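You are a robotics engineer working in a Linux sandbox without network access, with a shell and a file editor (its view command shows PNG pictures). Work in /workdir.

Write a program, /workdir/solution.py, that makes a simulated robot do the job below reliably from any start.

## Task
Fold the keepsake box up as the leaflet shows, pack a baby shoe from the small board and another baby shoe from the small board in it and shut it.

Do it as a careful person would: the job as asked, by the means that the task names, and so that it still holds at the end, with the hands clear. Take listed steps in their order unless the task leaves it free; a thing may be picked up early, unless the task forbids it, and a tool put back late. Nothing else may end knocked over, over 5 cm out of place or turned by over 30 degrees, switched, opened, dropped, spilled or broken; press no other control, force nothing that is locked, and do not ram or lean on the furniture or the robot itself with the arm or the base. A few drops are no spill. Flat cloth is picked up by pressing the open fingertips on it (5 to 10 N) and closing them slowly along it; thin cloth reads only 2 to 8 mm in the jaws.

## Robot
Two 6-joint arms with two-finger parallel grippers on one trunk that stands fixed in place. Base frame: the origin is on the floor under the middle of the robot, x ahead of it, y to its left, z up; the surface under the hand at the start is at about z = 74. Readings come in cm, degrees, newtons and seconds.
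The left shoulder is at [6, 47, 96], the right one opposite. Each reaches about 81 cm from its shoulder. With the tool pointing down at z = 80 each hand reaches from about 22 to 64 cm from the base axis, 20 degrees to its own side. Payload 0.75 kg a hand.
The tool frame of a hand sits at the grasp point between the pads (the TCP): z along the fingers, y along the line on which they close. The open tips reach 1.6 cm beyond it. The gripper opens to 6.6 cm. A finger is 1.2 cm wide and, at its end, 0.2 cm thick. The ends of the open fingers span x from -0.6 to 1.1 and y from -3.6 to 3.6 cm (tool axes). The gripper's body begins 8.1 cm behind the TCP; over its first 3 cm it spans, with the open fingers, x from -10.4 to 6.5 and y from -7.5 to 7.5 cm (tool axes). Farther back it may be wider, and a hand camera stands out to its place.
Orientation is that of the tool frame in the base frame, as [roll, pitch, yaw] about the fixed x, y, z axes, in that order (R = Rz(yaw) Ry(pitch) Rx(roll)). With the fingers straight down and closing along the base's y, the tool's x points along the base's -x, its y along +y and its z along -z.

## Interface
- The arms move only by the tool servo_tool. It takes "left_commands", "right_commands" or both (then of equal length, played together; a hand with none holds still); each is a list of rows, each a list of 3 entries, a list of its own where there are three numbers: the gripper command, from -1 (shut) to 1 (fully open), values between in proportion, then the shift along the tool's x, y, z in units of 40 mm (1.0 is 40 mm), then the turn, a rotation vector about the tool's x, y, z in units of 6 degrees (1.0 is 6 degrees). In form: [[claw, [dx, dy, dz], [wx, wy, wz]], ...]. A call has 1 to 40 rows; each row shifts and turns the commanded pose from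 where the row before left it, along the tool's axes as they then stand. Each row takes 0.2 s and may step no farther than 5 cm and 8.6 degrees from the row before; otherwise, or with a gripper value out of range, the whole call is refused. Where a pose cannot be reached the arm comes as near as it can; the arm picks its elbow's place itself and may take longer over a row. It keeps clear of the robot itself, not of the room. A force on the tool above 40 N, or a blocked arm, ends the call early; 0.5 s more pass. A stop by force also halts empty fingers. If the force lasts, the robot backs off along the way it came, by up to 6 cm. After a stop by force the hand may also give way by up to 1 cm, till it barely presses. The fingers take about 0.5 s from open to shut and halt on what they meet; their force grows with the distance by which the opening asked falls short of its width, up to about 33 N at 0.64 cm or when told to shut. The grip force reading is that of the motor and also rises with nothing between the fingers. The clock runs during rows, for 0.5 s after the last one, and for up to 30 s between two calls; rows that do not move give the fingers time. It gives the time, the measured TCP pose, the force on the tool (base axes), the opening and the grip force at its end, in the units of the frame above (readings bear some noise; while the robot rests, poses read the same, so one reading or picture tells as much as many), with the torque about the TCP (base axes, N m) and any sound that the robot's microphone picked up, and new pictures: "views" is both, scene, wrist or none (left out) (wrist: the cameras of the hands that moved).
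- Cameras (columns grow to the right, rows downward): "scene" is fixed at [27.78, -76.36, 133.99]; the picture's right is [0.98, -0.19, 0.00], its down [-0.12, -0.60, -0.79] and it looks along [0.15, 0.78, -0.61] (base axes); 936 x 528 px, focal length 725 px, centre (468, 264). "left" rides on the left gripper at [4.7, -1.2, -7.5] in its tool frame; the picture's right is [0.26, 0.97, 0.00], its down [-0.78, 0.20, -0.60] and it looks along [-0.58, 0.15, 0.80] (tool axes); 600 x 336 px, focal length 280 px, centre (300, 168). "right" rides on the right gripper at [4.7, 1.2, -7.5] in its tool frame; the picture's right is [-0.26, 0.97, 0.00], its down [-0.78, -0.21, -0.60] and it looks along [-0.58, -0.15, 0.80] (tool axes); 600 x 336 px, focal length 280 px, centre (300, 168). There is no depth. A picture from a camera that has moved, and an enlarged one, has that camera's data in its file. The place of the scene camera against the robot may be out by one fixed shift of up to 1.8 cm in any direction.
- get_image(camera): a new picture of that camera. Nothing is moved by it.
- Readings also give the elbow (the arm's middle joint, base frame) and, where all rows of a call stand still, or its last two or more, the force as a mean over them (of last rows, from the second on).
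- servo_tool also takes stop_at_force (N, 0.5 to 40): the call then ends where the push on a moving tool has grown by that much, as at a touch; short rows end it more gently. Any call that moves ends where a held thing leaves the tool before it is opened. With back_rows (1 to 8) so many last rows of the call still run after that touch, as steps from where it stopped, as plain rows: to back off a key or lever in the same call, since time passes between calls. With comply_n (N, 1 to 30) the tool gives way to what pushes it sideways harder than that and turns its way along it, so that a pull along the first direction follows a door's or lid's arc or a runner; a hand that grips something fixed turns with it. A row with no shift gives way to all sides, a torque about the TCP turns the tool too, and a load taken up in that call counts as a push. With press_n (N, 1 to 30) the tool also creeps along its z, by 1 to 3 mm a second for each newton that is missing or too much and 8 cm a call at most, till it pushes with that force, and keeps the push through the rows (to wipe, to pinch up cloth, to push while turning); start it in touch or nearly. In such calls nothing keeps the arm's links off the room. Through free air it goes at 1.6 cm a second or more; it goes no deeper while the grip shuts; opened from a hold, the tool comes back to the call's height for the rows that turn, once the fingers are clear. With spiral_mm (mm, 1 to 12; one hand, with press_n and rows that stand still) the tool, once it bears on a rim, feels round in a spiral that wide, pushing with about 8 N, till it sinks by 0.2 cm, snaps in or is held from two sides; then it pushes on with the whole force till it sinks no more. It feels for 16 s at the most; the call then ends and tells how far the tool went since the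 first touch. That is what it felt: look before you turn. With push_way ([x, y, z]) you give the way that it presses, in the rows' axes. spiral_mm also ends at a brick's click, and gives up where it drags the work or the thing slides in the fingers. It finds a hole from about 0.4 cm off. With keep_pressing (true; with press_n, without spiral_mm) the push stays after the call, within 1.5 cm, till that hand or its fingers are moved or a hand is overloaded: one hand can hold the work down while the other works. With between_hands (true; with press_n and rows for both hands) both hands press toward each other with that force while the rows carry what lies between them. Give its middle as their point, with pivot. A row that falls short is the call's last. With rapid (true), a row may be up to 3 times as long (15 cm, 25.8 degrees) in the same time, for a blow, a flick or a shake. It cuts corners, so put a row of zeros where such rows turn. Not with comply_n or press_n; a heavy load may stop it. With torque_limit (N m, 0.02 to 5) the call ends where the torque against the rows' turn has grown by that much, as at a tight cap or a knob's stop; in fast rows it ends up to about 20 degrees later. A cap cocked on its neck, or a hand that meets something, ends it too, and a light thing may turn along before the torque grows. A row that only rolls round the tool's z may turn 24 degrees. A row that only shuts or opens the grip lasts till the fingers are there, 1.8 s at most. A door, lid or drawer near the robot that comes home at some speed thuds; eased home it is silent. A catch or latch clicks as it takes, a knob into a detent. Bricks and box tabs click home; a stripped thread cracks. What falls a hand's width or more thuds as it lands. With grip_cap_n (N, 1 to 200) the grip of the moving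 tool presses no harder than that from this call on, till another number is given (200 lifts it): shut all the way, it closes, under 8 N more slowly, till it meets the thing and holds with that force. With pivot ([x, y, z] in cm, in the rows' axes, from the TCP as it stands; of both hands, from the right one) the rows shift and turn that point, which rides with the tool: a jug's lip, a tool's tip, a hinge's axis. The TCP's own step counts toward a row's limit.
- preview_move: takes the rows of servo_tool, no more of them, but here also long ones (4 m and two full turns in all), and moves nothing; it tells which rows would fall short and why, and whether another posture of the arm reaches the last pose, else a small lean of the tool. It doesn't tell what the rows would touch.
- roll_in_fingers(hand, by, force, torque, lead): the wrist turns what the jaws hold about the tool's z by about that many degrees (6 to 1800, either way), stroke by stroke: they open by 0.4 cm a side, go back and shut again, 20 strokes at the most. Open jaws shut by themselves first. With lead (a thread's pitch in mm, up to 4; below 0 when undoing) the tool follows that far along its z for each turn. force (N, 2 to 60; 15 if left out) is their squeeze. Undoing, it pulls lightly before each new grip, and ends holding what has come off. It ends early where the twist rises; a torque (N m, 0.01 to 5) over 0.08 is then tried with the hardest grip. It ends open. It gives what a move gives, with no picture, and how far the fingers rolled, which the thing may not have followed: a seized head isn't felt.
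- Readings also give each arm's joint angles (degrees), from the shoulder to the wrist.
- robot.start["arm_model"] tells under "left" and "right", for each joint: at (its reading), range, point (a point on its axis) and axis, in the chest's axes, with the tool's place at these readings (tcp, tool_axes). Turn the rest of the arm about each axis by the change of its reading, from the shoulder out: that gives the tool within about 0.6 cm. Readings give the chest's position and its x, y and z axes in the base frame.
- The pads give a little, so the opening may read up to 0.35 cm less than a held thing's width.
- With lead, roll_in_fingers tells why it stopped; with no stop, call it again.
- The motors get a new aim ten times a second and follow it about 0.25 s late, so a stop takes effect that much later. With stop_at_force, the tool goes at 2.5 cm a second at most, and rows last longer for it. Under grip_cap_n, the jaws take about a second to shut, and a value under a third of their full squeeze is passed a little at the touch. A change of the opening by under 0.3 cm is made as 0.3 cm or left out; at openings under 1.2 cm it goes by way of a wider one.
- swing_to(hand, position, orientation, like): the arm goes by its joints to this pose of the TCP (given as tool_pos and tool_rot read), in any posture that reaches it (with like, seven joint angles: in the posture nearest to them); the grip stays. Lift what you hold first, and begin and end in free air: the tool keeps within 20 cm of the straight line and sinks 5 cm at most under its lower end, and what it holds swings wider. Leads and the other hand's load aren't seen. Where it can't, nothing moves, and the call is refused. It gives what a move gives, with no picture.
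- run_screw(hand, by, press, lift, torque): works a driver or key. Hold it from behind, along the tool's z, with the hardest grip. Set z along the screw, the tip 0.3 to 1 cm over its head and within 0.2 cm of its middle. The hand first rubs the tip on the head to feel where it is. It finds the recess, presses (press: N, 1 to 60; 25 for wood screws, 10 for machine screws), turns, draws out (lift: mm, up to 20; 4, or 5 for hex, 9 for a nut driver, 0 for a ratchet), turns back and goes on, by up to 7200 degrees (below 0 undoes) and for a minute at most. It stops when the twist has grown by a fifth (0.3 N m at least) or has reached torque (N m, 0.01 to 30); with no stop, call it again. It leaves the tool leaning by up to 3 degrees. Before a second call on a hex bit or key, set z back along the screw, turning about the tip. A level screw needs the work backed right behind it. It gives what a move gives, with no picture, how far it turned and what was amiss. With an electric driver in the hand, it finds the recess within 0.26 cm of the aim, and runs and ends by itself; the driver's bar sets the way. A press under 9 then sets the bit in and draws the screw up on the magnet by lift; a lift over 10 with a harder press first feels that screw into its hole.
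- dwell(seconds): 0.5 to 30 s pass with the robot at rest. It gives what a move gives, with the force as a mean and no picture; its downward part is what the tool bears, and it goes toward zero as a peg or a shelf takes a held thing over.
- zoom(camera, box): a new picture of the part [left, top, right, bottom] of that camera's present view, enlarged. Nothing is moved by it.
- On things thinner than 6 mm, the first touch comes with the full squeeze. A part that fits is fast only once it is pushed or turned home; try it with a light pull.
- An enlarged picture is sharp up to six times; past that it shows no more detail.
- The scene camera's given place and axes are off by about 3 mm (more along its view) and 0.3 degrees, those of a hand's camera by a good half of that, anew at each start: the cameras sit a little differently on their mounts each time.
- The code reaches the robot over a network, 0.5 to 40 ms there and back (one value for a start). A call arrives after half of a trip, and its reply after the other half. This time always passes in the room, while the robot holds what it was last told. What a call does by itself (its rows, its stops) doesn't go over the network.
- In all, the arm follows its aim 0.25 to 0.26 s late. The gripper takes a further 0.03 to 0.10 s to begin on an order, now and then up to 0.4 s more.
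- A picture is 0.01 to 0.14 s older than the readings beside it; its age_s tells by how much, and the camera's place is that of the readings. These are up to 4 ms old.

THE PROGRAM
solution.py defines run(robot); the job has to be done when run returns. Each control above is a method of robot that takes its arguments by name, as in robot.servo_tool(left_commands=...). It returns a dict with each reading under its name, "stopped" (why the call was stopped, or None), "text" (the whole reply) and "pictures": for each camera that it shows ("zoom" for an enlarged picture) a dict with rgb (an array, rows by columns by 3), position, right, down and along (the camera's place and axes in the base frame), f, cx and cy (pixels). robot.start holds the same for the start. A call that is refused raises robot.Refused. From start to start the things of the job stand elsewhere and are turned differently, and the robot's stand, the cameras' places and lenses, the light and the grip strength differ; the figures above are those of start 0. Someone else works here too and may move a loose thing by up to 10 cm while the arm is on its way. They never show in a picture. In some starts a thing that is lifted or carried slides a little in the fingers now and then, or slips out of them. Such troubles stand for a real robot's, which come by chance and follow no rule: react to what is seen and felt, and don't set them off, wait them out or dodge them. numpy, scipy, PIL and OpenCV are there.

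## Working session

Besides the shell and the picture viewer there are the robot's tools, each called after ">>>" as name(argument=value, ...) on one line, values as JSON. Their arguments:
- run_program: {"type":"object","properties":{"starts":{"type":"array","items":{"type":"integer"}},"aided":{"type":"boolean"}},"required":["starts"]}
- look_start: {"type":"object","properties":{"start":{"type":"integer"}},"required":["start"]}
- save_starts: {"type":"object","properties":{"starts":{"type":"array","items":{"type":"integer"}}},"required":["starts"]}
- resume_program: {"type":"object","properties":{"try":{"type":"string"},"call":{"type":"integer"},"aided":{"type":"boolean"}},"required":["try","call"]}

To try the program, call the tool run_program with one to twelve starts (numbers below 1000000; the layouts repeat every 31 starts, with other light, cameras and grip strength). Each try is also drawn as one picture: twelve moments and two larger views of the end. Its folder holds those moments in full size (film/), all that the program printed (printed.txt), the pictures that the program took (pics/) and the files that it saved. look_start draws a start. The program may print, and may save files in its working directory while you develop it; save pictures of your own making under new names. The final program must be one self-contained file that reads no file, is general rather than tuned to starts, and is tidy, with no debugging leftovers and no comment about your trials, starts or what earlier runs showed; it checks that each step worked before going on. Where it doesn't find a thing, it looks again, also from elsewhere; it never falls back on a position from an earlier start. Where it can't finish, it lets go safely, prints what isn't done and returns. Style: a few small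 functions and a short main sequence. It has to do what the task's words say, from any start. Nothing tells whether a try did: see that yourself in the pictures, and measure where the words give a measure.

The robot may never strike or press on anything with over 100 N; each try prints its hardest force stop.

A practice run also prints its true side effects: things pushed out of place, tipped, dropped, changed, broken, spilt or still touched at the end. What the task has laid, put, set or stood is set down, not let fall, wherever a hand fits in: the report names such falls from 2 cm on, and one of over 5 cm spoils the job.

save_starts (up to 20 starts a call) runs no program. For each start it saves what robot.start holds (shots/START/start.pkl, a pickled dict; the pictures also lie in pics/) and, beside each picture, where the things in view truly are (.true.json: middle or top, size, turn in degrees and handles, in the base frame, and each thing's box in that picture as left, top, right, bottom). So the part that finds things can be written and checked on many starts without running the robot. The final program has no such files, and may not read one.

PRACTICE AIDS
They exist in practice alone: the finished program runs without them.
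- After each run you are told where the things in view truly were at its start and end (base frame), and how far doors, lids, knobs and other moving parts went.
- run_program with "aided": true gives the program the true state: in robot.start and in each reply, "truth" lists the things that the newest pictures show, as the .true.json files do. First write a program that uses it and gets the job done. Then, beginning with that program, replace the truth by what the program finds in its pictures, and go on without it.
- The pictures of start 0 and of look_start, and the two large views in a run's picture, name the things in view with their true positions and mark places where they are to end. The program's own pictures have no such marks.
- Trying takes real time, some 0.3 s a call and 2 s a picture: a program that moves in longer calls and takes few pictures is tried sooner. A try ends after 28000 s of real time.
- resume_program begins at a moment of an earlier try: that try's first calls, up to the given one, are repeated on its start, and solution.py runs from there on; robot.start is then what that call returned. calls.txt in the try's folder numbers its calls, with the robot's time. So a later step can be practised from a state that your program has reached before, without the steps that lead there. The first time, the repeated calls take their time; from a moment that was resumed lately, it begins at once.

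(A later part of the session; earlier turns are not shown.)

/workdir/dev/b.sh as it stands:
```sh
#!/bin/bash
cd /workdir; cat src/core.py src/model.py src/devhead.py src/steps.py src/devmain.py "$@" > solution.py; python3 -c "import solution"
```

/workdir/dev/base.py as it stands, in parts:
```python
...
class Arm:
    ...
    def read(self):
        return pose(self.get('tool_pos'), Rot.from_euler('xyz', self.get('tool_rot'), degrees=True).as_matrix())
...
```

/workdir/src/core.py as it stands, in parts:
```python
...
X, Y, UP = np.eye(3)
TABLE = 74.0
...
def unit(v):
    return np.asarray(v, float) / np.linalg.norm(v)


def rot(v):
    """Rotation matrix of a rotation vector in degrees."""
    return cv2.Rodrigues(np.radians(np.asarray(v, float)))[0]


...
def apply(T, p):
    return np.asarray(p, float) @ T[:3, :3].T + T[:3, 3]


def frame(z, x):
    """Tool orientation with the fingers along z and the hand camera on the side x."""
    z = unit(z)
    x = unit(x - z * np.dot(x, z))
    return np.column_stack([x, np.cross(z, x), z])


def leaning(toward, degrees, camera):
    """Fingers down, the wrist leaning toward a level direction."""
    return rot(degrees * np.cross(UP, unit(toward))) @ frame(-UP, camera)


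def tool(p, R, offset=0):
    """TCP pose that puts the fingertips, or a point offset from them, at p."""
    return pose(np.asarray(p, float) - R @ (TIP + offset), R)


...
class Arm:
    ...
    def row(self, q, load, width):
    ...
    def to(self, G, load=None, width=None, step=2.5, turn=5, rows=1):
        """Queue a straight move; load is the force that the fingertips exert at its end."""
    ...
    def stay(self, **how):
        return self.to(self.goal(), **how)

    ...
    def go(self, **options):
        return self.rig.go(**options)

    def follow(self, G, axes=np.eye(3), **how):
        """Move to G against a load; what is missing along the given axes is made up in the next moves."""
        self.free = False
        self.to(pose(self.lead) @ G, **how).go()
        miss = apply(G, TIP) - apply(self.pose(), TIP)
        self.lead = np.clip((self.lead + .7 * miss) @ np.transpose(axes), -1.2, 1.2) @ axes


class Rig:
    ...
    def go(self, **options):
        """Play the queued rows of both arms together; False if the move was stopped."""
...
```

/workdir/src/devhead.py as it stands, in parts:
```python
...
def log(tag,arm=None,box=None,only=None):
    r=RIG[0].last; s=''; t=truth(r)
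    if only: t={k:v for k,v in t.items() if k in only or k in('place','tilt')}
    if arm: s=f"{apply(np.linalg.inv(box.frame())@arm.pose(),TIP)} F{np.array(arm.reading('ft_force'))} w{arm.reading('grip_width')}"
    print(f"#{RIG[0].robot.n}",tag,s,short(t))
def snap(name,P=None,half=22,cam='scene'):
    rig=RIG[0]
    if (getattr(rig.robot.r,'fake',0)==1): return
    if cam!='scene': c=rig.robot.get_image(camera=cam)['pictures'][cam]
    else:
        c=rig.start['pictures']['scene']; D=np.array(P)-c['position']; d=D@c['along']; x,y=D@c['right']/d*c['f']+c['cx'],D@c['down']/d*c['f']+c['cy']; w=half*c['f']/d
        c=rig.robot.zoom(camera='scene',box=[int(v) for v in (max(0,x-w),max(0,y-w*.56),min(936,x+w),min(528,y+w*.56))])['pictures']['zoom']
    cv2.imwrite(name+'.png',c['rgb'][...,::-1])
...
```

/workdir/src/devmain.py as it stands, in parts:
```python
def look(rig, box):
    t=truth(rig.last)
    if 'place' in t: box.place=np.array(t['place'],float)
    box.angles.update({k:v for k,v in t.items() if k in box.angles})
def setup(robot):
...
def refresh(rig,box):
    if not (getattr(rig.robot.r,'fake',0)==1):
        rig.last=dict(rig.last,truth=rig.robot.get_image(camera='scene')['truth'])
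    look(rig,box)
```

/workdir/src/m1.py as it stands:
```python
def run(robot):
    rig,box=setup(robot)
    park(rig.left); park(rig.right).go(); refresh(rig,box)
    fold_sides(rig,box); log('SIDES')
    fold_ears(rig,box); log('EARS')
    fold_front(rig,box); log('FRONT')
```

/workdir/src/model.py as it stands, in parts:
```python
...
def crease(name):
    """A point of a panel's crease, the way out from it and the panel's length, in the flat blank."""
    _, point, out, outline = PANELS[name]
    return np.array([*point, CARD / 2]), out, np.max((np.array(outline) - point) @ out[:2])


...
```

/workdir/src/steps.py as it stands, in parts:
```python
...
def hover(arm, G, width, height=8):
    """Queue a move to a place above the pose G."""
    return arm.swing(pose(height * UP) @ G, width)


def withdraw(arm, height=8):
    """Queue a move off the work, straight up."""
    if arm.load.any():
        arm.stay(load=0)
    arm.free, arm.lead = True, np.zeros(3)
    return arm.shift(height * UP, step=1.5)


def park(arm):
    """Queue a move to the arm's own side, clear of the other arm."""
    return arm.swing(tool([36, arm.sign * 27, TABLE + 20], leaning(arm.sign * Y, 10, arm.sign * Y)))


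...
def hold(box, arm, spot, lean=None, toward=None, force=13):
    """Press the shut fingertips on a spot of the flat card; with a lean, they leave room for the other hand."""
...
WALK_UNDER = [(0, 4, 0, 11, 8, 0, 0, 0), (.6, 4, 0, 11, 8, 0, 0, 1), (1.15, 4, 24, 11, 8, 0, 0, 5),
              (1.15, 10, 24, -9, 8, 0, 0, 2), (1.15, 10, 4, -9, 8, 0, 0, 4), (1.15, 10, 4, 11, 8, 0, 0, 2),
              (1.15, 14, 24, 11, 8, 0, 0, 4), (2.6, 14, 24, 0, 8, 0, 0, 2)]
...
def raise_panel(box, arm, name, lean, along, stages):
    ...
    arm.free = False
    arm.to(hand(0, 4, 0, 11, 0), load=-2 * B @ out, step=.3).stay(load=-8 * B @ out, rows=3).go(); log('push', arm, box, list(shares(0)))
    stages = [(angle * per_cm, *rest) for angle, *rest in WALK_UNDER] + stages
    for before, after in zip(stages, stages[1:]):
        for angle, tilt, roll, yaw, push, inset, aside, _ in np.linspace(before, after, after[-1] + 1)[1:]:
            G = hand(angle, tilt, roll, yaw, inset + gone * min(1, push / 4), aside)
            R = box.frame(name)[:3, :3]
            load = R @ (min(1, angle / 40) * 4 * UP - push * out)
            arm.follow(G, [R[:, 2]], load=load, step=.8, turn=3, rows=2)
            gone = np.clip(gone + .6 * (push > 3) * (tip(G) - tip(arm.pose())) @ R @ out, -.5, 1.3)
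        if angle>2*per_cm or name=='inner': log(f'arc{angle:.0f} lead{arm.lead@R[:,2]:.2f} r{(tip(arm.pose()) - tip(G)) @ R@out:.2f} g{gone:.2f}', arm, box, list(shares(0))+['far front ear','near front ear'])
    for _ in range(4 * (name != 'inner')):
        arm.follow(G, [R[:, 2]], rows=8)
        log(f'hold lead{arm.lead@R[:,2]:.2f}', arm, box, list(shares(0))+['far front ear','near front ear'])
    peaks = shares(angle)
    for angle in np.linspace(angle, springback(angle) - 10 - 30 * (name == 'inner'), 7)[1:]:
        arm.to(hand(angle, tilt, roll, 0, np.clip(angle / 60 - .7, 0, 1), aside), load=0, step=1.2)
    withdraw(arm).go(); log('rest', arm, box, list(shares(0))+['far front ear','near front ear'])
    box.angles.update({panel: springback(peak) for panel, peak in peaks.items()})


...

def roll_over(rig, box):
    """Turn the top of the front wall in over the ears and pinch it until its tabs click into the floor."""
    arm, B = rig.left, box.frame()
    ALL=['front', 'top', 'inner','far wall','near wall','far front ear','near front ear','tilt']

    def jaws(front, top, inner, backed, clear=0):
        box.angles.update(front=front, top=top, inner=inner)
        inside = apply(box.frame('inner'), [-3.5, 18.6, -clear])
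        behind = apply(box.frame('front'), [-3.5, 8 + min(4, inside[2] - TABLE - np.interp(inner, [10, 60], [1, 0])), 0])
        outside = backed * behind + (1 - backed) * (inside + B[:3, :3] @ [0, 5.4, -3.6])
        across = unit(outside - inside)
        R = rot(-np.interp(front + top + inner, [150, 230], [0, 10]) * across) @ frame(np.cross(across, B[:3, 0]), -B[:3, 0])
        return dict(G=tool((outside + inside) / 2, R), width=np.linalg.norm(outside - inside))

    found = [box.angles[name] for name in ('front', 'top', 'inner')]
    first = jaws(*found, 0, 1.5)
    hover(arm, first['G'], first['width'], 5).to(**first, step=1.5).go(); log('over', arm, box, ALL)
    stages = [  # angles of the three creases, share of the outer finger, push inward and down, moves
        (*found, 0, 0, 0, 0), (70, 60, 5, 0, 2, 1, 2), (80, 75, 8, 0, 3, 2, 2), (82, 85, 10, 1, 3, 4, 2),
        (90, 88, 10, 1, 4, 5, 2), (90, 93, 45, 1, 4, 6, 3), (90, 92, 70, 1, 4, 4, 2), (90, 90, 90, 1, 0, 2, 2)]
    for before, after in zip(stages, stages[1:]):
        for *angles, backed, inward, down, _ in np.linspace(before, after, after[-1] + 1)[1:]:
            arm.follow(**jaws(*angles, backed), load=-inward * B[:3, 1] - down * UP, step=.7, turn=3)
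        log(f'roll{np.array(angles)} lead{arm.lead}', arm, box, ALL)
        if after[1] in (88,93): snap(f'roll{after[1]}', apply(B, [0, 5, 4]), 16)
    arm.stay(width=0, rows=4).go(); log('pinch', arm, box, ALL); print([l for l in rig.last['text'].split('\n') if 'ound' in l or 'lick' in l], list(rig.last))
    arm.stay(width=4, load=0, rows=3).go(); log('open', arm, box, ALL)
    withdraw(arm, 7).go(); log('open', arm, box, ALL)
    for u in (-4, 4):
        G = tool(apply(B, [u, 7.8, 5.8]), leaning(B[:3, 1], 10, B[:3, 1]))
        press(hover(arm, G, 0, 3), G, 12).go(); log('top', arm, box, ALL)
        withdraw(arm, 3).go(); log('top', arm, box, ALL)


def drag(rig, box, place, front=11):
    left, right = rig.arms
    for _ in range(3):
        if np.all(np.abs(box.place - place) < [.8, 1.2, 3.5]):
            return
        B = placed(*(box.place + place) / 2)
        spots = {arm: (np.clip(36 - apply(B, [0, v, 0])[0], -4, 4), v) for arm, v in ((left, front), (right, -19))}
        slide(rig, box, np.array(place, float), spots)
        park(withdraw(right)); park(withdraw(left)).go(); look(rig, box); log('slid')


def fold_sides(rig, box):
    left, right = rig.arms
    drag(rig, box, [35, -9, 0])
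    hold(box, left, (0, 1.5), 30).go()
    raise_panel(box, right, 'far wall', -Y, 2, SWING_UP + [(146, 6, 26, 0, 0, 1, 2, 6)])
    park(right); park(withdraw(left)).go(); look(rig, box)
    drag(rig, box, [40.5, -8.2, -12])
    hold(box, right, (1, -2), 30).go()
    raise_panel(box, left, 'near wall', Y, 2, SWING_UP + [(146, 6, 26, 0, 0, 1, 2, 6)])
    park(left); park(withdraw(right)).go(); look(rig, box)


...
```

```bash
cd /workdir; python3 - <<'E'
s=open('src/steps.py').read()
a=s.index("def roll_over"); b=s.index("def drag")
new='''ALL=['front', 'top', 'inner','far wall','near wall','far front ear','near front ear','tilt']
FRONT = ('front', 'top', 'inner')


def between(stages):
    """The moves that lead through a table of stages, whose last column counts them."""
    return [row[:-1] for a, b in zip(stages, stages[1:]) for row in np.linspace(a, b, b[-1] + 1)[1:]]


def flatten_top(rig, box):
    """Press the top of the front wall down on the ears, close to its crease."""
    arm, B = rig.left, box.frame()[:3, :3]
    R = leaning(B[:, 1], 28, -B[:, 0])

    def tips(angles, clear=0):
        box.angles.update(zip(FRONT, angles))
        return tool(apply(box.frame('inner'), [-3, 15.6, -.15 - clear]), R)

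    found = [box.angles[name] for name in FRONT]
    first = tips(found, 1.5)
    hover(arm, first, 0, 6).to(first, step=1.5).go(); log('over', arm, box, ALL)
    path = between([(*found, 0, 0), (88, 45, 10, 5, 3), (91, 70, 8, 12, 3), (91, 92, 3, 18, 3), (91, 92, 3, 18, 5)])
    for *angles, force in path:
        G = tips(angles)
        arm.follow(G, load=force * box.frame('inner')[:3, 2], step=.7, rows=4)
        log(f'flat{np.array(angles)} lead{arm.lead}', arm, box, ALL)
    for angles in ((88, 65, 6), (70, 55, 6), (48, 48, 6)):
        arm.to(tips(angles), load=0, step=1)
    withdraw(arm).go(); log('rest', arm, box, ALL)


def roll_over(rig, box):
    """Turn the top of the front wall in over the ears and pinch it until its tabs click into the floor."""
    arm, B = rig.left, box.frame()

    def jaws(front, top, inner, backed, clear=0):
        box.angles.update(front=front, top=top, inner=inner)
        inside = apply(box.frame('inner'), [-3.5, 18.6, -clear])
        behind = apply(box.frame('front'), [-3.5, 8 + min(4, inside[2] - TABLE - np.interp(inner, [10, 60], [1, 0])), 0])
        outside = backed * behind + (1 - backed) * (inside + B[:3, :3] @ [0, 5.4, -3.6])
        across = unit(outside - inside)
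        R = rot(-np.interp(front + top + inner, [150, 230], [0, 10]) * across) @ frame(np.cross(across, B[:3, 0]), -B[:3, 0])
        return dict(G=tool((outside + inside) / 2, R), width=np.linalg.norm(outside - inside))

    found = [box.angles[name] for name in FRONT]
    first = jaws(*found, 0, 1.5)
    hover(arm, first['G'], first['width'], 5).to(**first, step=1.5).go(); log('over', arm, box, ALL)
    stages = [  # angles of the three creases, share of the outer finger, push inward and down, moves
        (*found, 0, 0, 0, 0), (75, 65, 8, 0, 2, 1, 2), (88, 75, 12, 0, 2, 3, 2), (90, 80, 18, 1, 3, 4, 2),
        (90, 85, 45, 1, 4, 6, 3), (90, 88, 70, 1, 4, 4, 2), (90, 90, 90, 1, 0, 4, 2)]
    for *angles, backed, inward, down in between(stages):
        arm.follow(**jaws(*angles, backed), load=-inward * B[:3, 1] - down * UP, step=.7, turn=3)
        log(f'roll{np.array(angles)} lead{arm.lead}', arm, box, ALL)
    arm.stay(width=0, rows=4).go(); log('pinch', arm, box, ALL)
    arm.stay(load=-15*UP, rows=4).go(); log('down', arm, box, ALL); snap('pinch', apply(B, [0, 5, 4]), 16)
    arm.stay(width=4, load=0, rows=3).go(); log('open', arm, box, ALL)
    withdraw(arm, 7).go(); log('open', arm, box, ALL)


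'''
s=s[:a]+new+s[b:]
s=s.replace("""    look(rig, box)
    roll_over(rig, box)""","""    look(rig, box)
    flatten_top(rig, box)
    look(rig, box)
    roll_over(rig, box)""")
open('src/steps.py','w').write(s)
E
cat > src/x5.py <<'E'
def run(robot):
    rig,box=setup(robot); refresh(rig,box)
    if getattr(robot,'fake',0)==1:
        box.place=np.array([35,-9,0.]); box.angles.update(front=51,top=29,inner=9); park(rig.left); park(rig.right).go(); hold(box,rig.right,(2,-3),20).go()
    flatten_top(rig,box)
    if getattr(robot,'fake',0)==1: box.angles.update(front=51,top=50,inner=9)
    look(rig,box)
    roll_over(rig,box)
E
dev/b.sh src/x5.py; python3 dev/fake.py 0; sed -n 228,234p runs/041_start0/calls.txt
```

```text
calls 37 time 60.89999999999999 #37 open [-2.8  7.5 10.2] F[0. 0. 0.] w4.0  None
228 531.0 s servo_tool
229 532.0 s servo_tool
230 533.0 s servo_tool
231 537.3 s servo_tool
232 539.5 s servo_tool
233 541.2 s servo_tool
234 542.6 s servo_tool
```

>>> resume_program(try="runs/041_start0", call=231, aided=true)

```text
start 0: the program ran to its end; ended at 587 s after 36 calls; force stops 0; side effects: none; picture: runs/042_start0/film.png
truly, at the start (base frame, cm): keepsake box middle [41.0, -1.6, 74.1], turned -171.0 degrees; baby shoe middle [44.2, 27.9, 76.2], turned -68.0 degrees; keepsake box inside top [41.0, -1.8, 74.3], turned -171.0 degrees; baby shoe middle [30.9, 23.5, 76.2], turned -73.0 degrees; keepsake box right side middle [30.2, -3.4, 74.1], turned to -0.0 degrees (shut 90.0, open 0.0); keepsake box right back ear middle [32.0, -14.0, 74.1], turned to 0.0 degrees (shut 90.0, open 0.0); keepsake box back wall middle [42.8, -12.4, 74.1], turned to -0.0 degrees (shut 90.0, open 0.0); keepsake box right front ear middle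 [28.5, 7.2, 74.1], turned to -0.0 degrees (shut 90.0, open 0.0); keepsake box right lid wing middle [34.9, -24.6, 74.1], turned to 0.0 degrees (shut 90.0, open 0.0); keepsake box lid middle [44.5, -22.6, 74.1], turned to 0.0 degrees (shut 90.0, open 0.0); keepsake box front wall middle [39.2, 9.2, 74.1], turned to -0.0 degrees (shut 90.0, open 0.0); keepsake box left side middle [51.8, 0.2, 74.1], turned to -0.0 degrees (shut 90.0, open 0.0); keepsake box left back ear middle [53.5, -10.4, 74.1], turned to 0.0 degrees (shut 90.0, open 0.0); keepsake box wall top middle [38.7, 12.2, 74.1], turned to -0.0 degrees (shut 90.0, open 0.0); small board middle [37.5, 25.8, 74.2], turned -71.0 degrees; keepsake box inner wall middle [38.2, 15.2, 74.1], turned to -0.0 degrees (shut 90.0, open 0.0)
truly, at the end (base frame, cm): keepsake box middle [35.3, -8.2, 74.2], turned 178.0 degrees; baby shoe middle [44.2, 27.9, 76.2], turned -68.0 degrees; keepsake box inside top [35.3, -8.4, 74.3], turned 178.0 degrees; baby shoe middle [30.9, 23.5, 76.2], turned -73.0 degrees; keepsake box left back ear middle [40.6, -17.2, 77.2], turned to 71.1 degrees (shut 90.0, open 0.0); keepsake box inner wall middle [35.7, 0.9, 80.4], turned to 68.7 degrees (shut 90.0, open 0.0); keepsake box back wall middle [34.8, -19.1, 74.2], turned to -0.1 degrees (shut 90.0, open 0.0); keepsake box right front ear middle [29.9, -0.1, 77.4], turned to 88.2 degrees (shut 90.0, open 0.0); keepsake box left side middle [43.8, -8.6, 76.9], turned to 83.9 degrees (shut 90.0, open 0.0); keepsake box wall top middle [35.8, 3.3, 78.9], turned to 32.2 degrees (shut 90.0, open 0.0); keepsake box right back ear middle [29.2, -15.9, 77.4], turned to 87.6 degrees (shut 90.0, open 0.0); keepsake box front wall middle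 [35.7, 1.6, 76.3], turned to 52.5 degrees (shut 90.0, open 0.0); keepsake box right side middle [26.7, -7.9, 76.9], turned to 79.9 degrees (shut 90.0, open 0.0); keepsake box left front ear middle [41.2, -0.5, 77.2], turned to 86.6 degrees (shut 90.0, open 0.0); keepsake box lid middle [34.4, -29.5, 74.1], turned to 0.1 degrees (shut 90.0, open 0.0); keepsake box left lid wing middle [44.2, -30.3, 74.2], turned to 0.7 degrees (shut 90.0, open 0.0)
truly, parts that move: keepsake box right side turns from 90 (shut) to 0 (open) degrees: -0 at the start, -0 to 136.8 on the way, 79.9 at the end; keepsake box right back ear turns from 90 (shut) to 0 (open) degrees: 0 at the start, -4.4 to 149.8 on the way, 87.6 at the end; keepsake box back wall turns from 90 (shut) to 0 (open) degrees: -0 at the start, -0.2 to 0.1 on the way, -0.1 at the end; keepsake box right front ear turns from 90 (shut) to 0 (open) degrees: -0 at the start, -4.4 to 152.2 on the way, 88.2 at the end; keepsake box right lid wing turns from 90 (shut) to 0 (open) degrees: 0 at the start, 0 to 0.5 on the way, 0.4 at the end; keepsake box lid turns from 90 (shut) to 0 (open) degrees: 0 at the start, -0.2 to 0.2 on the way, 0.1 at the end; keepsake box front wall turns from 90 (shut) to 0 (open) degrees: -0 at the start, -0.9 to 92.3 on the way, 52.5 at the end; keepsake box left side turns from 90 (shut) to 0 (open) degrees: -0 at the start, -0 to 141.7 on the way, 83.9 at the end
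] w6.5 inner=29 top=37 nfe=89 front=64 fw=84 ffe=86 nw=80 [35.2, -9.4, 0.0]
#20 roll[75. 65.  8.] lead[0.1 0.2 0.2] [-3.6  8.   6.4] F[-2.4  2.3  0.9] w6.5 top=42 inner=32 nfe=89 front=78 fw=84 ffe=88 nw=80 [35.2, -9.4, 0.0]
#21 roll[81.5 70.  10. ] lead[0.1 0.1 0.2] [-3.6  7.1  5.6] F[-0.7  2.   2.7] w6.5 top=46 inner=35 nfe=89 front=83 fw=84 ffe=88 nw=80 [35.2, -9.4, 0.0]
#22 roll[88. 75. 12.] lead[0.2 0.2 0.2] [-3.6  6.1  4.6] F[-1.7  3.6  4.6] w6.5 top=44 nfe=101 inner=44 front=91 fw=84 nw=81 ffe=100 [35.2, -9.4, 0.0]
#23 roll[89.  77.5 15. ] lead[0.1 0.3 0.1] [-3.5  5.7  4.6] F[-1.3  2.9  4.1] w5.81 top=45 inner=48 nfe=101 front=92 fw=83 nw=82 ffe=102 [35.2, -9.4, 0.0]
#24 roll[90. 80. 18.] lead[ 0.1  0.4 -0. ] [-3.5  5.7  4.9] F[-1.9  3.5  6.5] w5.24 inner=54 top=43 nfe=101 front=92 fw=83 nw=83 ffe=102 [35.2, -9.4, 0.0]
#25 roll[90.  81.7 27. ] lead[ 0.1  0.5 -0.4] [-3.4  5.7  4.7] F[-2.8  6.1 12.3] w4.94 inner=70 top=35 nfe=99 front=91 fw=84 nw=83 ffe=100 [35.2, -9.4, 0.0]
#26 roll[90.  83.3 36. ] lead[0.2 0.5 0.1] [-3.8  5.9  2.8] F[0.6 1.3 4. ] w4.67 nfe=92 inner=84 top=45 front=90 fw=85 nw=84 ffe=92 [35.2, -9.4, 0.0]
#27 roll[90. 85. 45.] lead[0.4 0.5 0.3] [-3.7  6.2  2.7] F[-1.3  2.4  4.3] w4.03 nfe=92 inner=91 top=45 front=90 fw=85 nw=85 ffe=92 [35.2, -9.4, 0.0]
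#28 roll[90.  86.5 57.5] lead[0.6 0.5 0.3] [-3.7  6.6  2.3] F[-2.   1.5  4.1] w3.5 nfe=89 inner=100 front=89 top=46 fw=86 nw=86 ffe=89 [35.2, -9.4, 0.0]
#29 roll[90. 88. 70.] lead[0.7 0.6 0. ] [-3.7  6.9  2.2] F[-1.9  0.9  7.9] w2.62 nfe=91 inner=107 front=90 top=49 fw=86 nw=86 ffe=91 [35.2, -9.4, 0.0]
STOP 30 stopped in row 2 (left hand): the held thing left the tool; the commanded pose is now the measured one
#30 roll[90. 89. 80.] lead[-0.  -0.1 -0.1] [-3.5  7.5  1.6] F[-1.1  0.2  1.1] w1.82 nfe=90 inner=114 front=90 top=55 fw=88 ffe=90 nw=88 [35.2, -9.4, 0.0]
#31 roll[90. 90. 90.] lead[-0.  -0.   0.2] [-3.5  7.8  1. ] F[-0.4 -2.1  4. ] w0.99 nfe=90 front=90 inner=120 top=58 fw=88 ffe=90 nw=88 [35.2, -9.4, 0.0]
#32 pinch [-3.6  7.8  1. ] F[ 0.1 -3.2  9.2] w0.84 nfe=90 front=90 inner=120 top=60 fw=88 ffe=90 nw=88 [35.2, -9.4, 0.0]
#33 down [-3.5  7.9  1. ] F[ 3.4 -3.8 14.8] w0.84 nfe=90 front=90 inner=120 top=60 fw=88 ffe=90 nw=88 [35.2, -9.4, 0.0]
#35 open [-3.5  7.9  1.2] F[-0.9  0.6  0.5] w4.03 nfe=89 inner=100 front=88 top=45 nw=87 fw=88 ffe=89 [35.3, -8.1, -2.0]
#36 open [-3.5  8.   8.2] F[-0.3 -0.8 -2.7] w3.95 inner=69 nfe=88 fw=84 top=32 front=52 nw=80 ffe=87 [35.3, -8.2, -2.0]
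```

```bash
cd /workdir; f=$(ls -d runs/* | tail -1); cut -c1-190 $f/printed.txt | head -26
```

```text
#2 over [-2.5 13.1  7.3] F[ 0.1 -0.4  1.4] w0.0 inner=9 top=29 fw=83 front=51 nfe=90 ffe=86 nw=80 [35.2, -9.4, 0.0]
#3 flat[63.3 34.2  9.5] lead[0.2 0.  0. ] [-3.2 10.4  7. ] F[-2.2  4.3  1.3] w0.0 inner=10 top=30 front=64 nfe=90 fw=83 ffe=86 nw=80 [35.2, -9.4, 0.0]
#4 flat[75.6 39.6  9.7] lead[0.3 0.1 0. ] [-3.2  8.6  7.3] F[-1.7  3.5  2.3] w0.0 inner=10 top=31 nfe=90 front=78 fw=83 ffe=88 nw=80 [35.2, -9.4, 0.0]
#5 flat[88. 45. 10.] lead[0.4 0.  0.1] [-3.2  7.1  7. ] F[-1.4  3.6  3.2] w0.0 inner=10 top=37 nfe=94 front=90 fw=83 ffe=92 nw=80 [35.2, -9.4, 0.0]
#6 flat[89.  53.3  9.3] lead[0.5 0.1 0.2] [-3.2  6.7  6.8] F[-2.8  5.   5. ] w0.0 top=45 inner=13 nfe=98 front=91 fw=83 ffe=98 nw=80 [35.2, -9.4, 0.0]
#7 flat[90.  61.7  8.7] lead[0.6 0.  0.2] [-3.2  6.6  6.7] F[-4.3  9.7 12.3] w0.0 top=45 inner=19 nfe=99 front=92 fw=83 ffe=104 nw=80 [35.2, -9.4, 0.0]
#8 flat[91. 70.  8.] lead[ 0.7 -0.2  0.2] [-3.2  6.5  6.5] F[-7.7 11.3 18.2] w0.0 top=47 inner=24 nfe=99 front=92 fw=83 ffe=104 nw=81 [35.2, -9.4, 0.0]
#9 flat[91.  77.3  6.3] lead[ 0.8 -0.3  0.1] [-3.1  6.4  6.3] F[-9.3 14.3 23.2] w0.0 top=49 inner=32 nfe=100 front=92 fw=83 ffe=103 nw=82 [35.2, -9.4, 0.0]
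#10 flat[91.  84.7  4.7] lead[ 0.8 -0.4 -0.1] [-3.   6.2  6.2] F[-9.2 13.3 25.2] w0.0 top=51 inner=39 nfe=100 front=92 fw=83 ffe=102 nw=82 [35.2, -9.4, 0.0]
#11 flat[91. 92.  3.] lead[ 0.8 -0.4 -0.3] [-3.   6.2  6.1] F[-8.7 11.4 29. ] w0.0 top=52 inner=39 nfe=100 front=92 fw=83 ffe=102 nw=83 [35.2, -9.4, 0.0]
#12 flat[91. 92.  3.] lead[ 0.8 -0.3 -0.5] [-2.9  6.   6.1] F[-9.8 15.1 29.1] w0.0 top=54 inner=38 nfe=100 front=92 fw=84 ffe=102 nw=84 [35.2, -9.4, 0.0]
#13 flat[91. 92.  3.] lead[ 0.6 -0.2 -0.6] [-2.8  5.9  5.9] F[-6.3  9.6 31. ] w0.0 top=54 inner=44 nfe=100 front=91 fw=84 ffe=101 nw=84 [35.2, -9.4, 0.0]
#14 flat[91. 92.  3.] lead[ 0.5 -0.1 -0.6] [-2.8  5.9  5.9] F[-2.2  0.1 19.3] w0.0 top=54 inner=46 nfe=99 front=91 fw=85 ffe=101 nw=84 [35.2, -9.4, 0.0]
#15 flat[91. 92.  3.] lead[ 0.4  0.  -0.7] [-2.9  5.9  5.9] F[-0.8 -1.8 16.9] w0.0 top=55 inner=46 nfe=99 front=91 fw=85 ffe=101 nw=85 [35.2, -9.4, 0.0]
#16 flat[91. 92.  3.] lead[ 0.3  0.1 -0.7] [-2.9  6.   5.8] F[ 1.  -4.5 16.5] w0.0 top=56 inner=49 nfe=98 front=91 fw=86 ffe=100 nw=85 [35.2, -9.4, 0.0]
#17 rest [-3.1 12.1 14. ] F[-0.8  0.2 -2. ] w0.0 fw=84 inner=25 top=30 nw=80 ffe=86 nfe=89 front=52 [35.2, -9.4, 0.0]
#18 over [-3.6 14.4  8.3] F[ 1.2 -0.5  0.7] w6.5 inner=25 top=30 fw=84 front=52 nfe=89 nw=80 ffe=86 [35.2, -9.4, 0.0]
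#19 roll[63.5 47.5 16.5] lead[0.  0.  0.1] [-3.5 10.5  7.3] F[-2.1  2.2  1.6] w6.5 inner=29 top=37 nfe=89 front=64 fw=84 ffe=86 nw=80 [35.2, -9.4, 0.0]
#20 roll[75. 65.  8.] lead[0.1 0.2 0.2] [-3.6  8.   6.4] F[-2.4  2.3  0.9] w6.5 top=42 inner=32 nfe=89 front=78 fw=84 ffe=88 nw=80 [35.2, -9.4, 0.0]
#21 roll[81.5 70.  10. ] lead[0.1 0.1 0.2] [-3.6  7.1  5.6] F[-0.7  2.   2.7] w6.5 top=46 inner=35 nfe=89 front=83 fw=84 ffe=88 nw=80 [35.2, -9.4, 0.0]
#22 roll[88. 75. 12.] lead[0.2 0.2 0.2] [-3.6  6.1  4.6] F[-1.7  3.6  4.6] w6.5 top=44 nfe=101 inner=44 front=91 fw=84 nw=81 ffe=100 [35.2, -9.4, 0.0]
#23 roll[89.  77.5 15. ] lead[0.1 0.3 0.1] [-3.5  5.7  4.6] F[-1.3  2.9  4.1] w5.81 top=45 inner=48 nfe=101 front=92 fw=83 nw=82 ffe=102 [35.2, -9.4, 0.0]
#24 roll[90. 80. 18.] lead[ 0.1  0.4 -0. ] [-3.5  5.7  4.9] F[-1.9  3.5  6.5] w5.24 inner=54 top=43 nfe=101 front=92 fw=83 nw=83 ffe=102 [35.2, -9.4, 0.0]
#25 roll[90.  81.7 27. ] lead[ 0.1  0.5 -0.4] [-3.4  5.7  4.7] F[-2.8  6.1 12.3] w4.94 inner=70 top=35 nfe=99 front=91 fw=84 nw=83 ffe=100 [35.2, -9.4, 0.0]
#26 roll[90.  83.3 36. ] lead[0.2 0.5 0.1] [-3.8  5.9  2.8] F[0.6 1.3 4. ] w4.67 nfe=92 inner=84 top=45 front=90 fw=85 nw=84 ffe=92 [35.2, -9.4, 0.0]
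#27 roll[90. 85. 45.] lead[0.4 0.5 0.3] [-3.7  6.2  2.7] F[-1.3  2.4  4.3] w4.03 nfe=92 inner=91 top=45 front=90 fw=85 nw=85 ffe=92 [35.2, -9.4, 0.0]
```

```bash
cd /workdir; python3 - <<'E'
s=open('src/steps.py').read()
a=s.index("def flatten_top"); b=s.index("def roll_over")
s=s[:a]+s[b:]
s=s.replace("""    flatten_top(rig, box)
    look(rig, box)
""","")
s=s.replace("""            arm.follow(G, [R[:, 2]], load=load, step=.8, turn=3, rows=2)
""","""            axes = [R[:, 2]] + [R @ out] * (angle > 90 and name != 'inner')
            arm.follow(G, axes, load=load, step=.8, turn=3, rows=2)
""")
s=s.replace("""        if angle>2*per_cm or""","""        if after is stages[len(WALK_UNDER) - 1] and name != 'inner':
            box.place[:2] -= (gone - .2) * (B @ out)[:2]
            gone = .2
        if angle>2*per_cm or""")
s=s.replace("""        arm.follow(G, [R[:, 2]], rows=8)""","""        arm.follow(G, axes, rows=8)""")
s=s.replace("(146, 6, 26, 0, 0, 1, 2, 6)","(156, 6, 26, 0, 0, 1, 2, 7)")
s=s.replace("""(*found, 0, 0, 0, 0), (75, 65, 8, 0, 2, 1, 2), (88, 75, 12, 0, 2, 3, 2), (90, 80, 18, 1, 3, 4, 2),
        (90, 85, 45, 1, 4, 6, 3), (90, 88, 70, 1, 4, 4, 2), (90, 90, 90, 1, 0, 4, 2)]""","""(*found, 0, 0, 0, 0), (70, 60, 5, 0, 2, 1, 2), (80, 75, 8, 0, 3, 2, 2), (82, 85, 10, 1, 3, 4, 2),
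        (90, 88, 10, 1, 4, 5, 2), (90, 93, 45, 1, 4, 6, 3), (90, 92, 70, 1, 4, 4, 2), (90, 90, 90, 1, 0, 2, 4)]""")
s=s.replace("""    arm.stay(load=-15*UP, rows=4).go(); log('down', arm, box, ALL); snap('pinch', apply(B, [0, 5, 4]), 16)
""","")
open('src/steps.py','w').write(s)
E
dev/b.sh src/m1.py; python3 dev/fake.py 0
```

```text
Traceback (most recent call last):
  File "/workdir/dev/fake.py", line 81, in <module>
    try: S.run(f)
         ~~~~~^^^
  File "/workdir/solution.py", line 615, in run
    fold_sides(rig,box); log('SIDES')
    ~~~~~~~~~~^^^^^^^^^
  File "/workdir/solution.py", line 562, in fold_sides
    raise_panel(box, right, 'far wall', -Y, 2, SWING_UP + [(156, 6, 26, 0, 0, 1, 2, 7)])
    ~~~~~~~~~~~^^^^^^^^^^^^^^^^^^^^^^^^^^^^^^^^^^^^^^^^^^^^^^^^^^^^^^^^^^^^^^^^^^^^^^^^^
  File "/workdir/solution.py", line 466, in raise_panel
    axes = [R[:, 2]] + [R @ out] * (angle > 90 and name != 'inner')
                       ~~~~~~~~~~^~~~~~~~~~~~~~~~~~~~~~~~~~~~~~~~~~
TypeError: can't multiply sequence by non-int of type 'numpy.bool'
```

>>> run_program(starts=[0], aided=true)

```text
start 0: the program crashed; ended at 63 s after 21 calls; force stops 0; side effects: keepsake is still touched; keepsake left side is still touched; picture: runs/043_start0/film.png
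truly, at the start (base frame, cm): keepsake box middle [41.0, -1.6, 74.1], turned -171.0 degrees; baby shoe middle [44.2, 27.9, 76.2], turned -68.0 degrees; keepsake box inside top [41.0, -1.8, 74.3], turned -171.0 degrees; baby shoe middle [30.9, 23.5, 76.2], turned -73.0 degrees; keepsake box right side middle [30.2, -3.4, 74.1], turned to -0.0 degrees (shut 90.0, open 0.0); keepsake box right back ear middle [32.0, -14.0, 74.1], turned to 0.0 degrees (shut 90.0, open 0.0); keepsake box back wall middle [42.8, -12.4, 74.1], turned to -0.0 degrees (shut 90.0, open 0.0); keepsake box right front ear middle [28.5, 7.2, 74.1], turned to -0.0 degrees (shut 90.0, open 0.0); keepsake box right lid wing middle [34.9, -24.6, 74.1], turned to 0.0 degrees (shut 90.0, open 0.0); keepsake box lid middle [44.5, -22.6, 74.1], turned to 0.0 degrees (shut 90.0, open 0.0); keepsake box front wall middle [39.2, 9.2, 74.1], turned to -0.0 degrees (shut 90.0, open 0.0); keepsake box left side middle [51.8, 0.2, 74.1], turned to -0.0 degrees (shut 90.0, open 0.0); keepsake box left back ear middle [53.5, -10.4, 74.1], turned to 0.0 degrees (shut 90.0, open 0.0); keepsake box wall top middle [38.7, 12.2, 74.1], turned to -0.0 degrees (shut 90.0, open 0.0); small board middle [37.5, 25.8, 74.2], turned -71.0 degrees; keepsake box inner wall middle [38.2, 15.2, 74.1], turned to -0.0 degrees (shut 90.0, open 0.0)
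truly, at the end (base frame, cm): keepsake box middle [36.1, -9.3, 74.1], turned -177.0 degrees; baby shoe middle [44.2, 27.9, 76.2], turned -68.0 degrees; keepsake box inside top [36.1, -9.4, 74.3], turned -177.0 degrees; keepsake box left side middle [47.0, -8.7, 74.2], turned to 0.0 degrees (shut 90.0, open 0.0); keepsake box left back ear middle [47.5, -19.5, 74.2], turned to 0.0 degrees (shut 90.0, open 0.0); keepsake box front wall middle [35.6, 1.7, 74.2], turned to 0.0 degrees (shut 90.0, open 0.0); keepsake box right side middle [25.2, -9.8, 74.2], turned to 0.1 degrees (shut 90.0, open 0.0); keepsake box wall top middle [35.4, 4.7, 74.2], turned to 1.0 degrees (shut 90.0, open 0.0); keepsake box left front ear middle [46.4, 2.0, 74.2], turned to 0.1 degrees (shut 90.0, open 0.0); keepsake box back wall middle [36.7, -20.2, 74.1], turned to 0.0 degrees (shut 90.0, open 0.0); keepsake box right front ear middle [24.7, 0.9, 74.2], turned to 0.1 degrees (shut 90.0, open 0.0); keepsake box inner wall middle [35.2, 7.8, 74.2], turned to -0.0 degrees (shut 90.0, open 0.0); keepsake box right back ear middle [25.8, -20.6, 74.2], turned to 0.0 degrees (shut 90.0, open 0.0); keepsake box left lid wing middle [47.0, -30.4, 74.2], turned to 0.2 degrees (shut 90.0, open 0.0); keepsake box lid middle [37.2, -30.6, 74.1], turned to -0.0 degrees (shut 90.0, open 0.0); keepsake box right lid wing middle [27.4, -31.4, 74.2], turned to 0.2 degrees (shut 90.0, open 0.0)
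truly, parts that move: keepsake box right side turns from 90 (shut) to 0 (open) degrees: -0 at the start, -0 to 0.1 on the way, 0.1 at the end; keepsake box right back ear turns from 90 (shut) to 0 (open) degrees: 0 at the start, 0 to 0 on the way, 0 at the end; keepsake box back wall turns from 90 (shut) to 0 (open) degrees: -0 at the start, -0.1 to -0 on the way, 0 at the end; keepsake box right front ear turns from 90 (shut) to 0 (open) degrees: -0 at the start, -0 to 0.1 on the way, 0.1 at the end; keepsake box right lid wing turns from 90 (shut) to 0 (open) degrees: 0 at the start, 0 to 0.2 on the way, 0.2 at the end; keepsake box lid turns from 90 (shut) to 0 (open) degrees: 0 at the start, 0 to 0.1 on the way, -0 at the end; keepsake box front wall turns from 90 (shut) to 0 (open) degrees: -0 at the start, -0.1 to -0 on the way, 0 at the end; keepsake box left side turns from 90 (shut) to 0 (open) degrees: -0 at the start, -0 to 0.1 on the way, 0 at the end
#9 slid  top=1 [36.4, -8.8, 6.0]
#13 slid  top=1 [36.3, -9.0, 4.0]
#17 slid  top=1 [36.0, -9.0, 3.0]
#20 down [11.3 -2.7  0.4] F[-1.5 -1.4 13.6] w6.5  [36.1, -9.3, 3.0]
#21 push [10.5 -2.7  0.4] F[ 5.3 -1.5  8.6] w6.61  [36.1, -9.3, 3.0]
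Traceback (most recent call last):
  File "solution.py", line 615, in run
    fold_sides(rig,box); log('SIDES')
    ~~~~~~~~~~^^^^^^^^^
  File "solution.py", line 562, in fold_sides
    raise_panel(box, right, 'far wall', -Y, 2, SWING_UP + [(156, 6, 26, 0, 0, 1, 2, 7)])
    ~~~~~~~~~~~^^^^^^^^^^^^^^^^^^^^^^^^^^^^^^^^^^^^^^^^^^^^^^^^^^^^^^^^^^^^^^^^^^^^^^^^^
  File "solution.py", line 466, in raise_panel
    axes = [R[:, 2]] + [R @ out] * (angle > 90 and name != 'inner')
                       ~~~~~~~~~~^~~~~~~~~~~~~~~~~~~~~~~~~~~~~~~~~~
TypeError: can't multiply sequence by non-int of type 'numpy.bool'
```

```bash
cd /workdir; f=$(ls -d runs/* | tail -1); cut -c1-190 $f/printed.txt | grep "hold\|rest\|arc156\|arc178\|arc100\|peak\|STOP\|SOUND\|roll\|clamp" | head -52
```

```text
(no output)
```

```bash
cd /workdir; sed -i "s/axes = \[R\[:, 2\]\] + \[R @ out\] \* (angle > 90 and name != 'inner')/axes = [R[:, 2], R @ out] if angle > 90 and name != 'inner' else [R[:, 2]]/" src/steps.py; dev/b.sh src/m1.py; python3 dev/fake.py 0
```

```text
calls 236 time 511.7999999999995 #240 FRONT   None!! 22 follow:214<raise_panel:467<fold_sides:562 hands 1.4 L.cam R.rail row1/2
!! 23 follow:214<raise_panel:467<fold_sides:562 hands 0.9 L.cam R.rail row1/2
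!! 24 follow:214<raise_panel:467<fold_sides:562 hands 0.9 L.cam R.rail row1/2
!! 25 follow:214<raise_panel:467<fold_sides:562 hands 0.8 L.cam R.rail row0/4
!! 67 raise_panel:459<fold_sides:566 left phantom 34 q[ 64.  58.  58.  -4.  63. 155.] at [32. -3. 74.]
!! 68 follow:214<raise_panel:467<fold_sides:566 left phantom 34 q[ 62.  56.  57.  -5.  62. 156.] at [34. -3. 76.]
!! 170 raise_panel:459<fold_front:588 left finger1 in shoe zone y=17.5 z=77.0
!! 213 raise_panel:479<fold_front:588 hands 1.5 L.finger-1 R.rail row0/19
```

>>> run_program(starts=[0], aided=true)

```text
start 0: the program ran to its end; ended at 580 s after 256 calls; force stops 0; side effects: none; picture: runs/044_start0/film.png
truly, at the start (base frame, cm): keepsake box middle [41.0, -1.6, 74.1], turned -171.0 degrees; baby shoe middle [44.2, 27.9, 76.2], turned -68.0 degrees; keepsake box inside top [41.0, -1.8, 74.3], turned -171.0 degrees; baby shoe middle [30.9, 23.5, 76.2], turned -73.0 degrees; keepsake box right side middle [30.2, -3.4, 74.1], turned to -0.0 degrees (shut 90.0, open 0.0); keepsake box right back ear middle [32.0, -14.0, 74.1], turned to 0.0 degrees (shut 90.0, open 0.0); keepsake box back wall middle [42.8, -12.4, 74.1], turned to -0.0 degrees (shut 90.0, open 0.0); keepsake box right front ear middle [28.5, 7.2, 74.1], turned to -0.0 degrees (shut 90.0, open 0.0); keepsake box right lid wing middle [34.9, -24.6, 74.1], turned to 0.0 degrees (shut 90.0, open 0.0); keepsake box lid middle [44.5, -22.6, 74.1], turned to 0.0 degrees (shut 90.0, open 0.0); keepsake box front wall middle [39.2, 9.2, 74.1], turned to -0.0 degrees (shut 90.0, open 0.0); keepsake box left side middle [51.8, 0.2, 74.1], turned to -0.0 degrees (shut 90.0, open 0.0); keepsake box left back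 ear middle [53.5, -10.4, 74.1], turned to 0.0 degrees (shut 90.0, open 0.0); keepsake box wall top middle [38.7, 12.2, 74.1], turned to -0.0 degrees (shut 90.0, open 0.0); small board middle [37.5, 25.8, 74.2], turned -71.0 degrees; keepsake box inner wall middle [38.2, 15.2, 74.1], turned to -0.0 degrees (shut 90.0, open 0.0)
truly, at the end (base frame, cm): keepsake box middle [35.0, -8.7, 74.2], turned 180.0 degrees; baby shoe middle [44.2, 27.9, 76.2], turned -68.0 degrees; keepsake box inside top [35.0, -8.9, 74.3], turned 180.0 degrees; baby shoe middle [30.9, 23.5, 76.2], turned -73.0 degrees; small board middle [37.5, 25.8, 74.2], turned -71.0 degrees; keepsake box left back ear middle [40.3, -17.1, 76.9], turned to 78.6 degrees (shut 90.0, open 0.0); keepsake box lid middle [35.0, -30.1, 74.1], turned to 0.0 degrees (shut 90.0, open 0.0); keepsake box back wall middle [35.0, -19.7, 74.2], turned to -0.0 degrees (shut 90.0, open 0.0); keepsake box left lid wing middle [44.8, -30.4, 74.2], turned to 0.3 degrees (shut 90.0, open 0.0); keepsake box right lid wing middle [25.2, -30.4, 74.2], turned to 0.4 degrees (shut 90.0, open 0.0); keepsake box lid flap middle [35.0, -40.0, 74.2], turned to 0.4 degrees (shut 90.0, open 0.0); keepsake box right back ear middle [24.1, -19.5, 74.2], turned to 0.5 degrees (shut 90.0, open 0.0); keepsake box left side middle [43.2, -8.7, 76.9], turned to 90.1 degrees (shut 90.0, open 0.0); keepsake box wall top middle [35.0, -0.9, 79.8], turned to 69.7 degrees (shut 90.0, open 0.0); keepsake box right side middle [24.1, -8.7, 74.2], turned to 0.1 degrees (shut 90.0, open 0.0); keepsake box inner wall middle [35.0, -1.3, 77.2], turned to 108.7 degrees (shut 90.0, open 0.0)
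truly, parts that move: keepsake box right side turns from 90 (shut) to 0 (open) degrees: -0 at the start, -0 to 4.6 on the way, 0.1 at the end; keepsake box right back ear turns from 90 (shut) to 0 (open) degrees: 0 at the start, 0 to 0.5 on the way, 0.5 at the end; keepsake box back wall turns from 90 (shut) to 0 (open) degrees: -0 at the start, -0.1 to 0.1 on the way, -0 at the end; keepsake box right front ear turns from 90 (shut) to 0 (open) degrees: -0 at the start, -0 to 0.3 on the way, 0.3 at the end; keepsake box right lid wing turns from 90 (shut) to 0 (open) degrees: 0 at the start, 0 to 0.5 on the way, 0.4 at the end; keepsake box lid turns from 90 (shut) to 0 (open) degrees: 0 at the start, -0.1 to 0.2 on the way, 0 at the end; keepsake box front wall turns from 90 (shut) to 0 (open) degrees: -0 at the start, -0.1 to 91 on the way, 89.8 at the end; keepsake box left side turns from 90 (shut) to 0 (open) degrees: -0 at the start, -0 to 146.5 on the way, 90.1 at the end
7  5. ] F[-2.2  1.9  2.9] w6.0 top=77 inner=8 front=86 fw=87 ffe=90 [35.1, -9.2, 0.0]
#240 roll[82. 85. 10.] lead[0.7 0.4 0.3] [-3.6  6.5  4.9] F[-2.5  1.5  2.4] w5.36 top=82 inner=9 front=87 fw=88 ffe=92 [35.1, -9.2, 0.0]
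#241 roll[86.  86.5 10. ] lead[0.8 0.4 0.4] [-3.6  6.2  4.7] F[-1.9  3.5  3.6] w5.36 top=84 inner=10 front=91 fw=88 ffe=97 [35.1, -9.2, 0.0]
#242 roll[90. 88. 10.] lead[0.7 0.4 0.4] [-3.4  5.8  4.6] F[-2.3  3.9  4.5] w5.32 inner=14 top=84 front=91 fw=89 ffe=97 [35.1, -9.2, 0.0]
#243 roll[90.  89.7 21.7] lead[0.6 0.3 0.4] [-3.4  5.9  3.8] F[-1.2  4.3  2.6] w4.9 inner=15 top=96 front=91 fw=90 ffe=94 [35.1, -9.2, 0.0]
#244 roll[90.  91.3 33.3] lead[0.5 0.3 0.3] [-3.3  6.1  3.2] F[-1.6  4.5  5.7] w4.45 inner=23 top=99 front=90 fw=90 ffe=92 [35.1, -9.2, 0.0]
STOP 245 stopped in row 2 (left hand): the held thing left the tool; the commanded pose is now the measured one
#245 roll[90. 93. 45.] lead[-0.1 -0.   0. ] [-3.3  6.4  2.3] F[ 1.3 -1.4  1.9] w3.69 inner=40 front=90 top=99 fw=90 ffe=92 [35.1, -9.2, 0.0]
STOP 246 stopped in row 2 (left hand): the held thing left the tool; the commanded pose is now the measured one
#246 roll[90.  92.5 57.5] lead[-0.1  0.   0.1] [-3.3  6.7  1.9] F[ 0.5 -1.5  3.6] w3.0 inner=52 front=90 top=99 fw=90 ffe=91 [35.2, -9.3, 0.0]
#247 roll[90. 92. 70.] lead[-0.2  0.2 -0.1] [-3.4  7.   1.9] F[ 3.1 -3.6 -1.2] w2.36 inner=62 front=90 top=98 fw=90 ffe=90 [35.1, -9.3, 1.0]
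#248 roll[90.  91.5 75. ] lead[-0.2  0.3 -0.3] [-3.5  7.1  1.9] F[ 3.1 -3.8  1.3] w2.24 inner=64 front=89 top=96 fw=90 ffe=90 [35.0, -9.3, 1.0]
#249 roll[90. 91. 80.] lead[-0.1  0.5 -0.7] [-3.5  7.2  1.9] F[ 2.9 -6.2  3. ] w1.98 inner=78 front=89 top=87 fw=90 ffe=90 [35.0, -9.3, 1.0]
#250 roll[90.  90.5 85. ] lead[-0.1  0.8 -1. ] [-3.6  7.3  1.9] F[ 2.6 -5.5  6.1] w1.63 inner=90 front=89 top=79 fw=90 ffe=90 [35.0, -9.3, 1.0]
STOP 251 stopped in row 1 (left hand): the held thing left the tool; the commanded pose is now the measured one
#251 roll[90. 90. 90.] lead[ 0.  -0.3 -0. ] [-3.5  8.2  1.4] F[-0.5 -0.3  0.5] w1.06 front=90 inner=109 top=70 fw=90 ffe=90 [35.0, -8.8, 0.0]
#252 pinch [-3.5  8.3  1.4] F[ 0.4 -1.2  0.6] w0.84 front=90 inner=109 top=71 fw=90 ffe=90 [35.0, -8.8, 0.0]
#253 open [-3.5  8.3  1.4] F[-0.7  0.8  1. ] w4.07 front=90 inner=109 top=70 fw=90 ffe=90 [35.0, -8.7, 0.0]
#254 open [-3.4  8.1  8.4] F[ 1.5 -2.7 -0.5] w4.07 top=70 fw=90 inner=109 front=90 ffe=90 [35.0, -8.7, 0.0]
#256 FRONT  fbe=79 fw=90 top=70 inner=109 [35.0, -8.7, 0.0]
```

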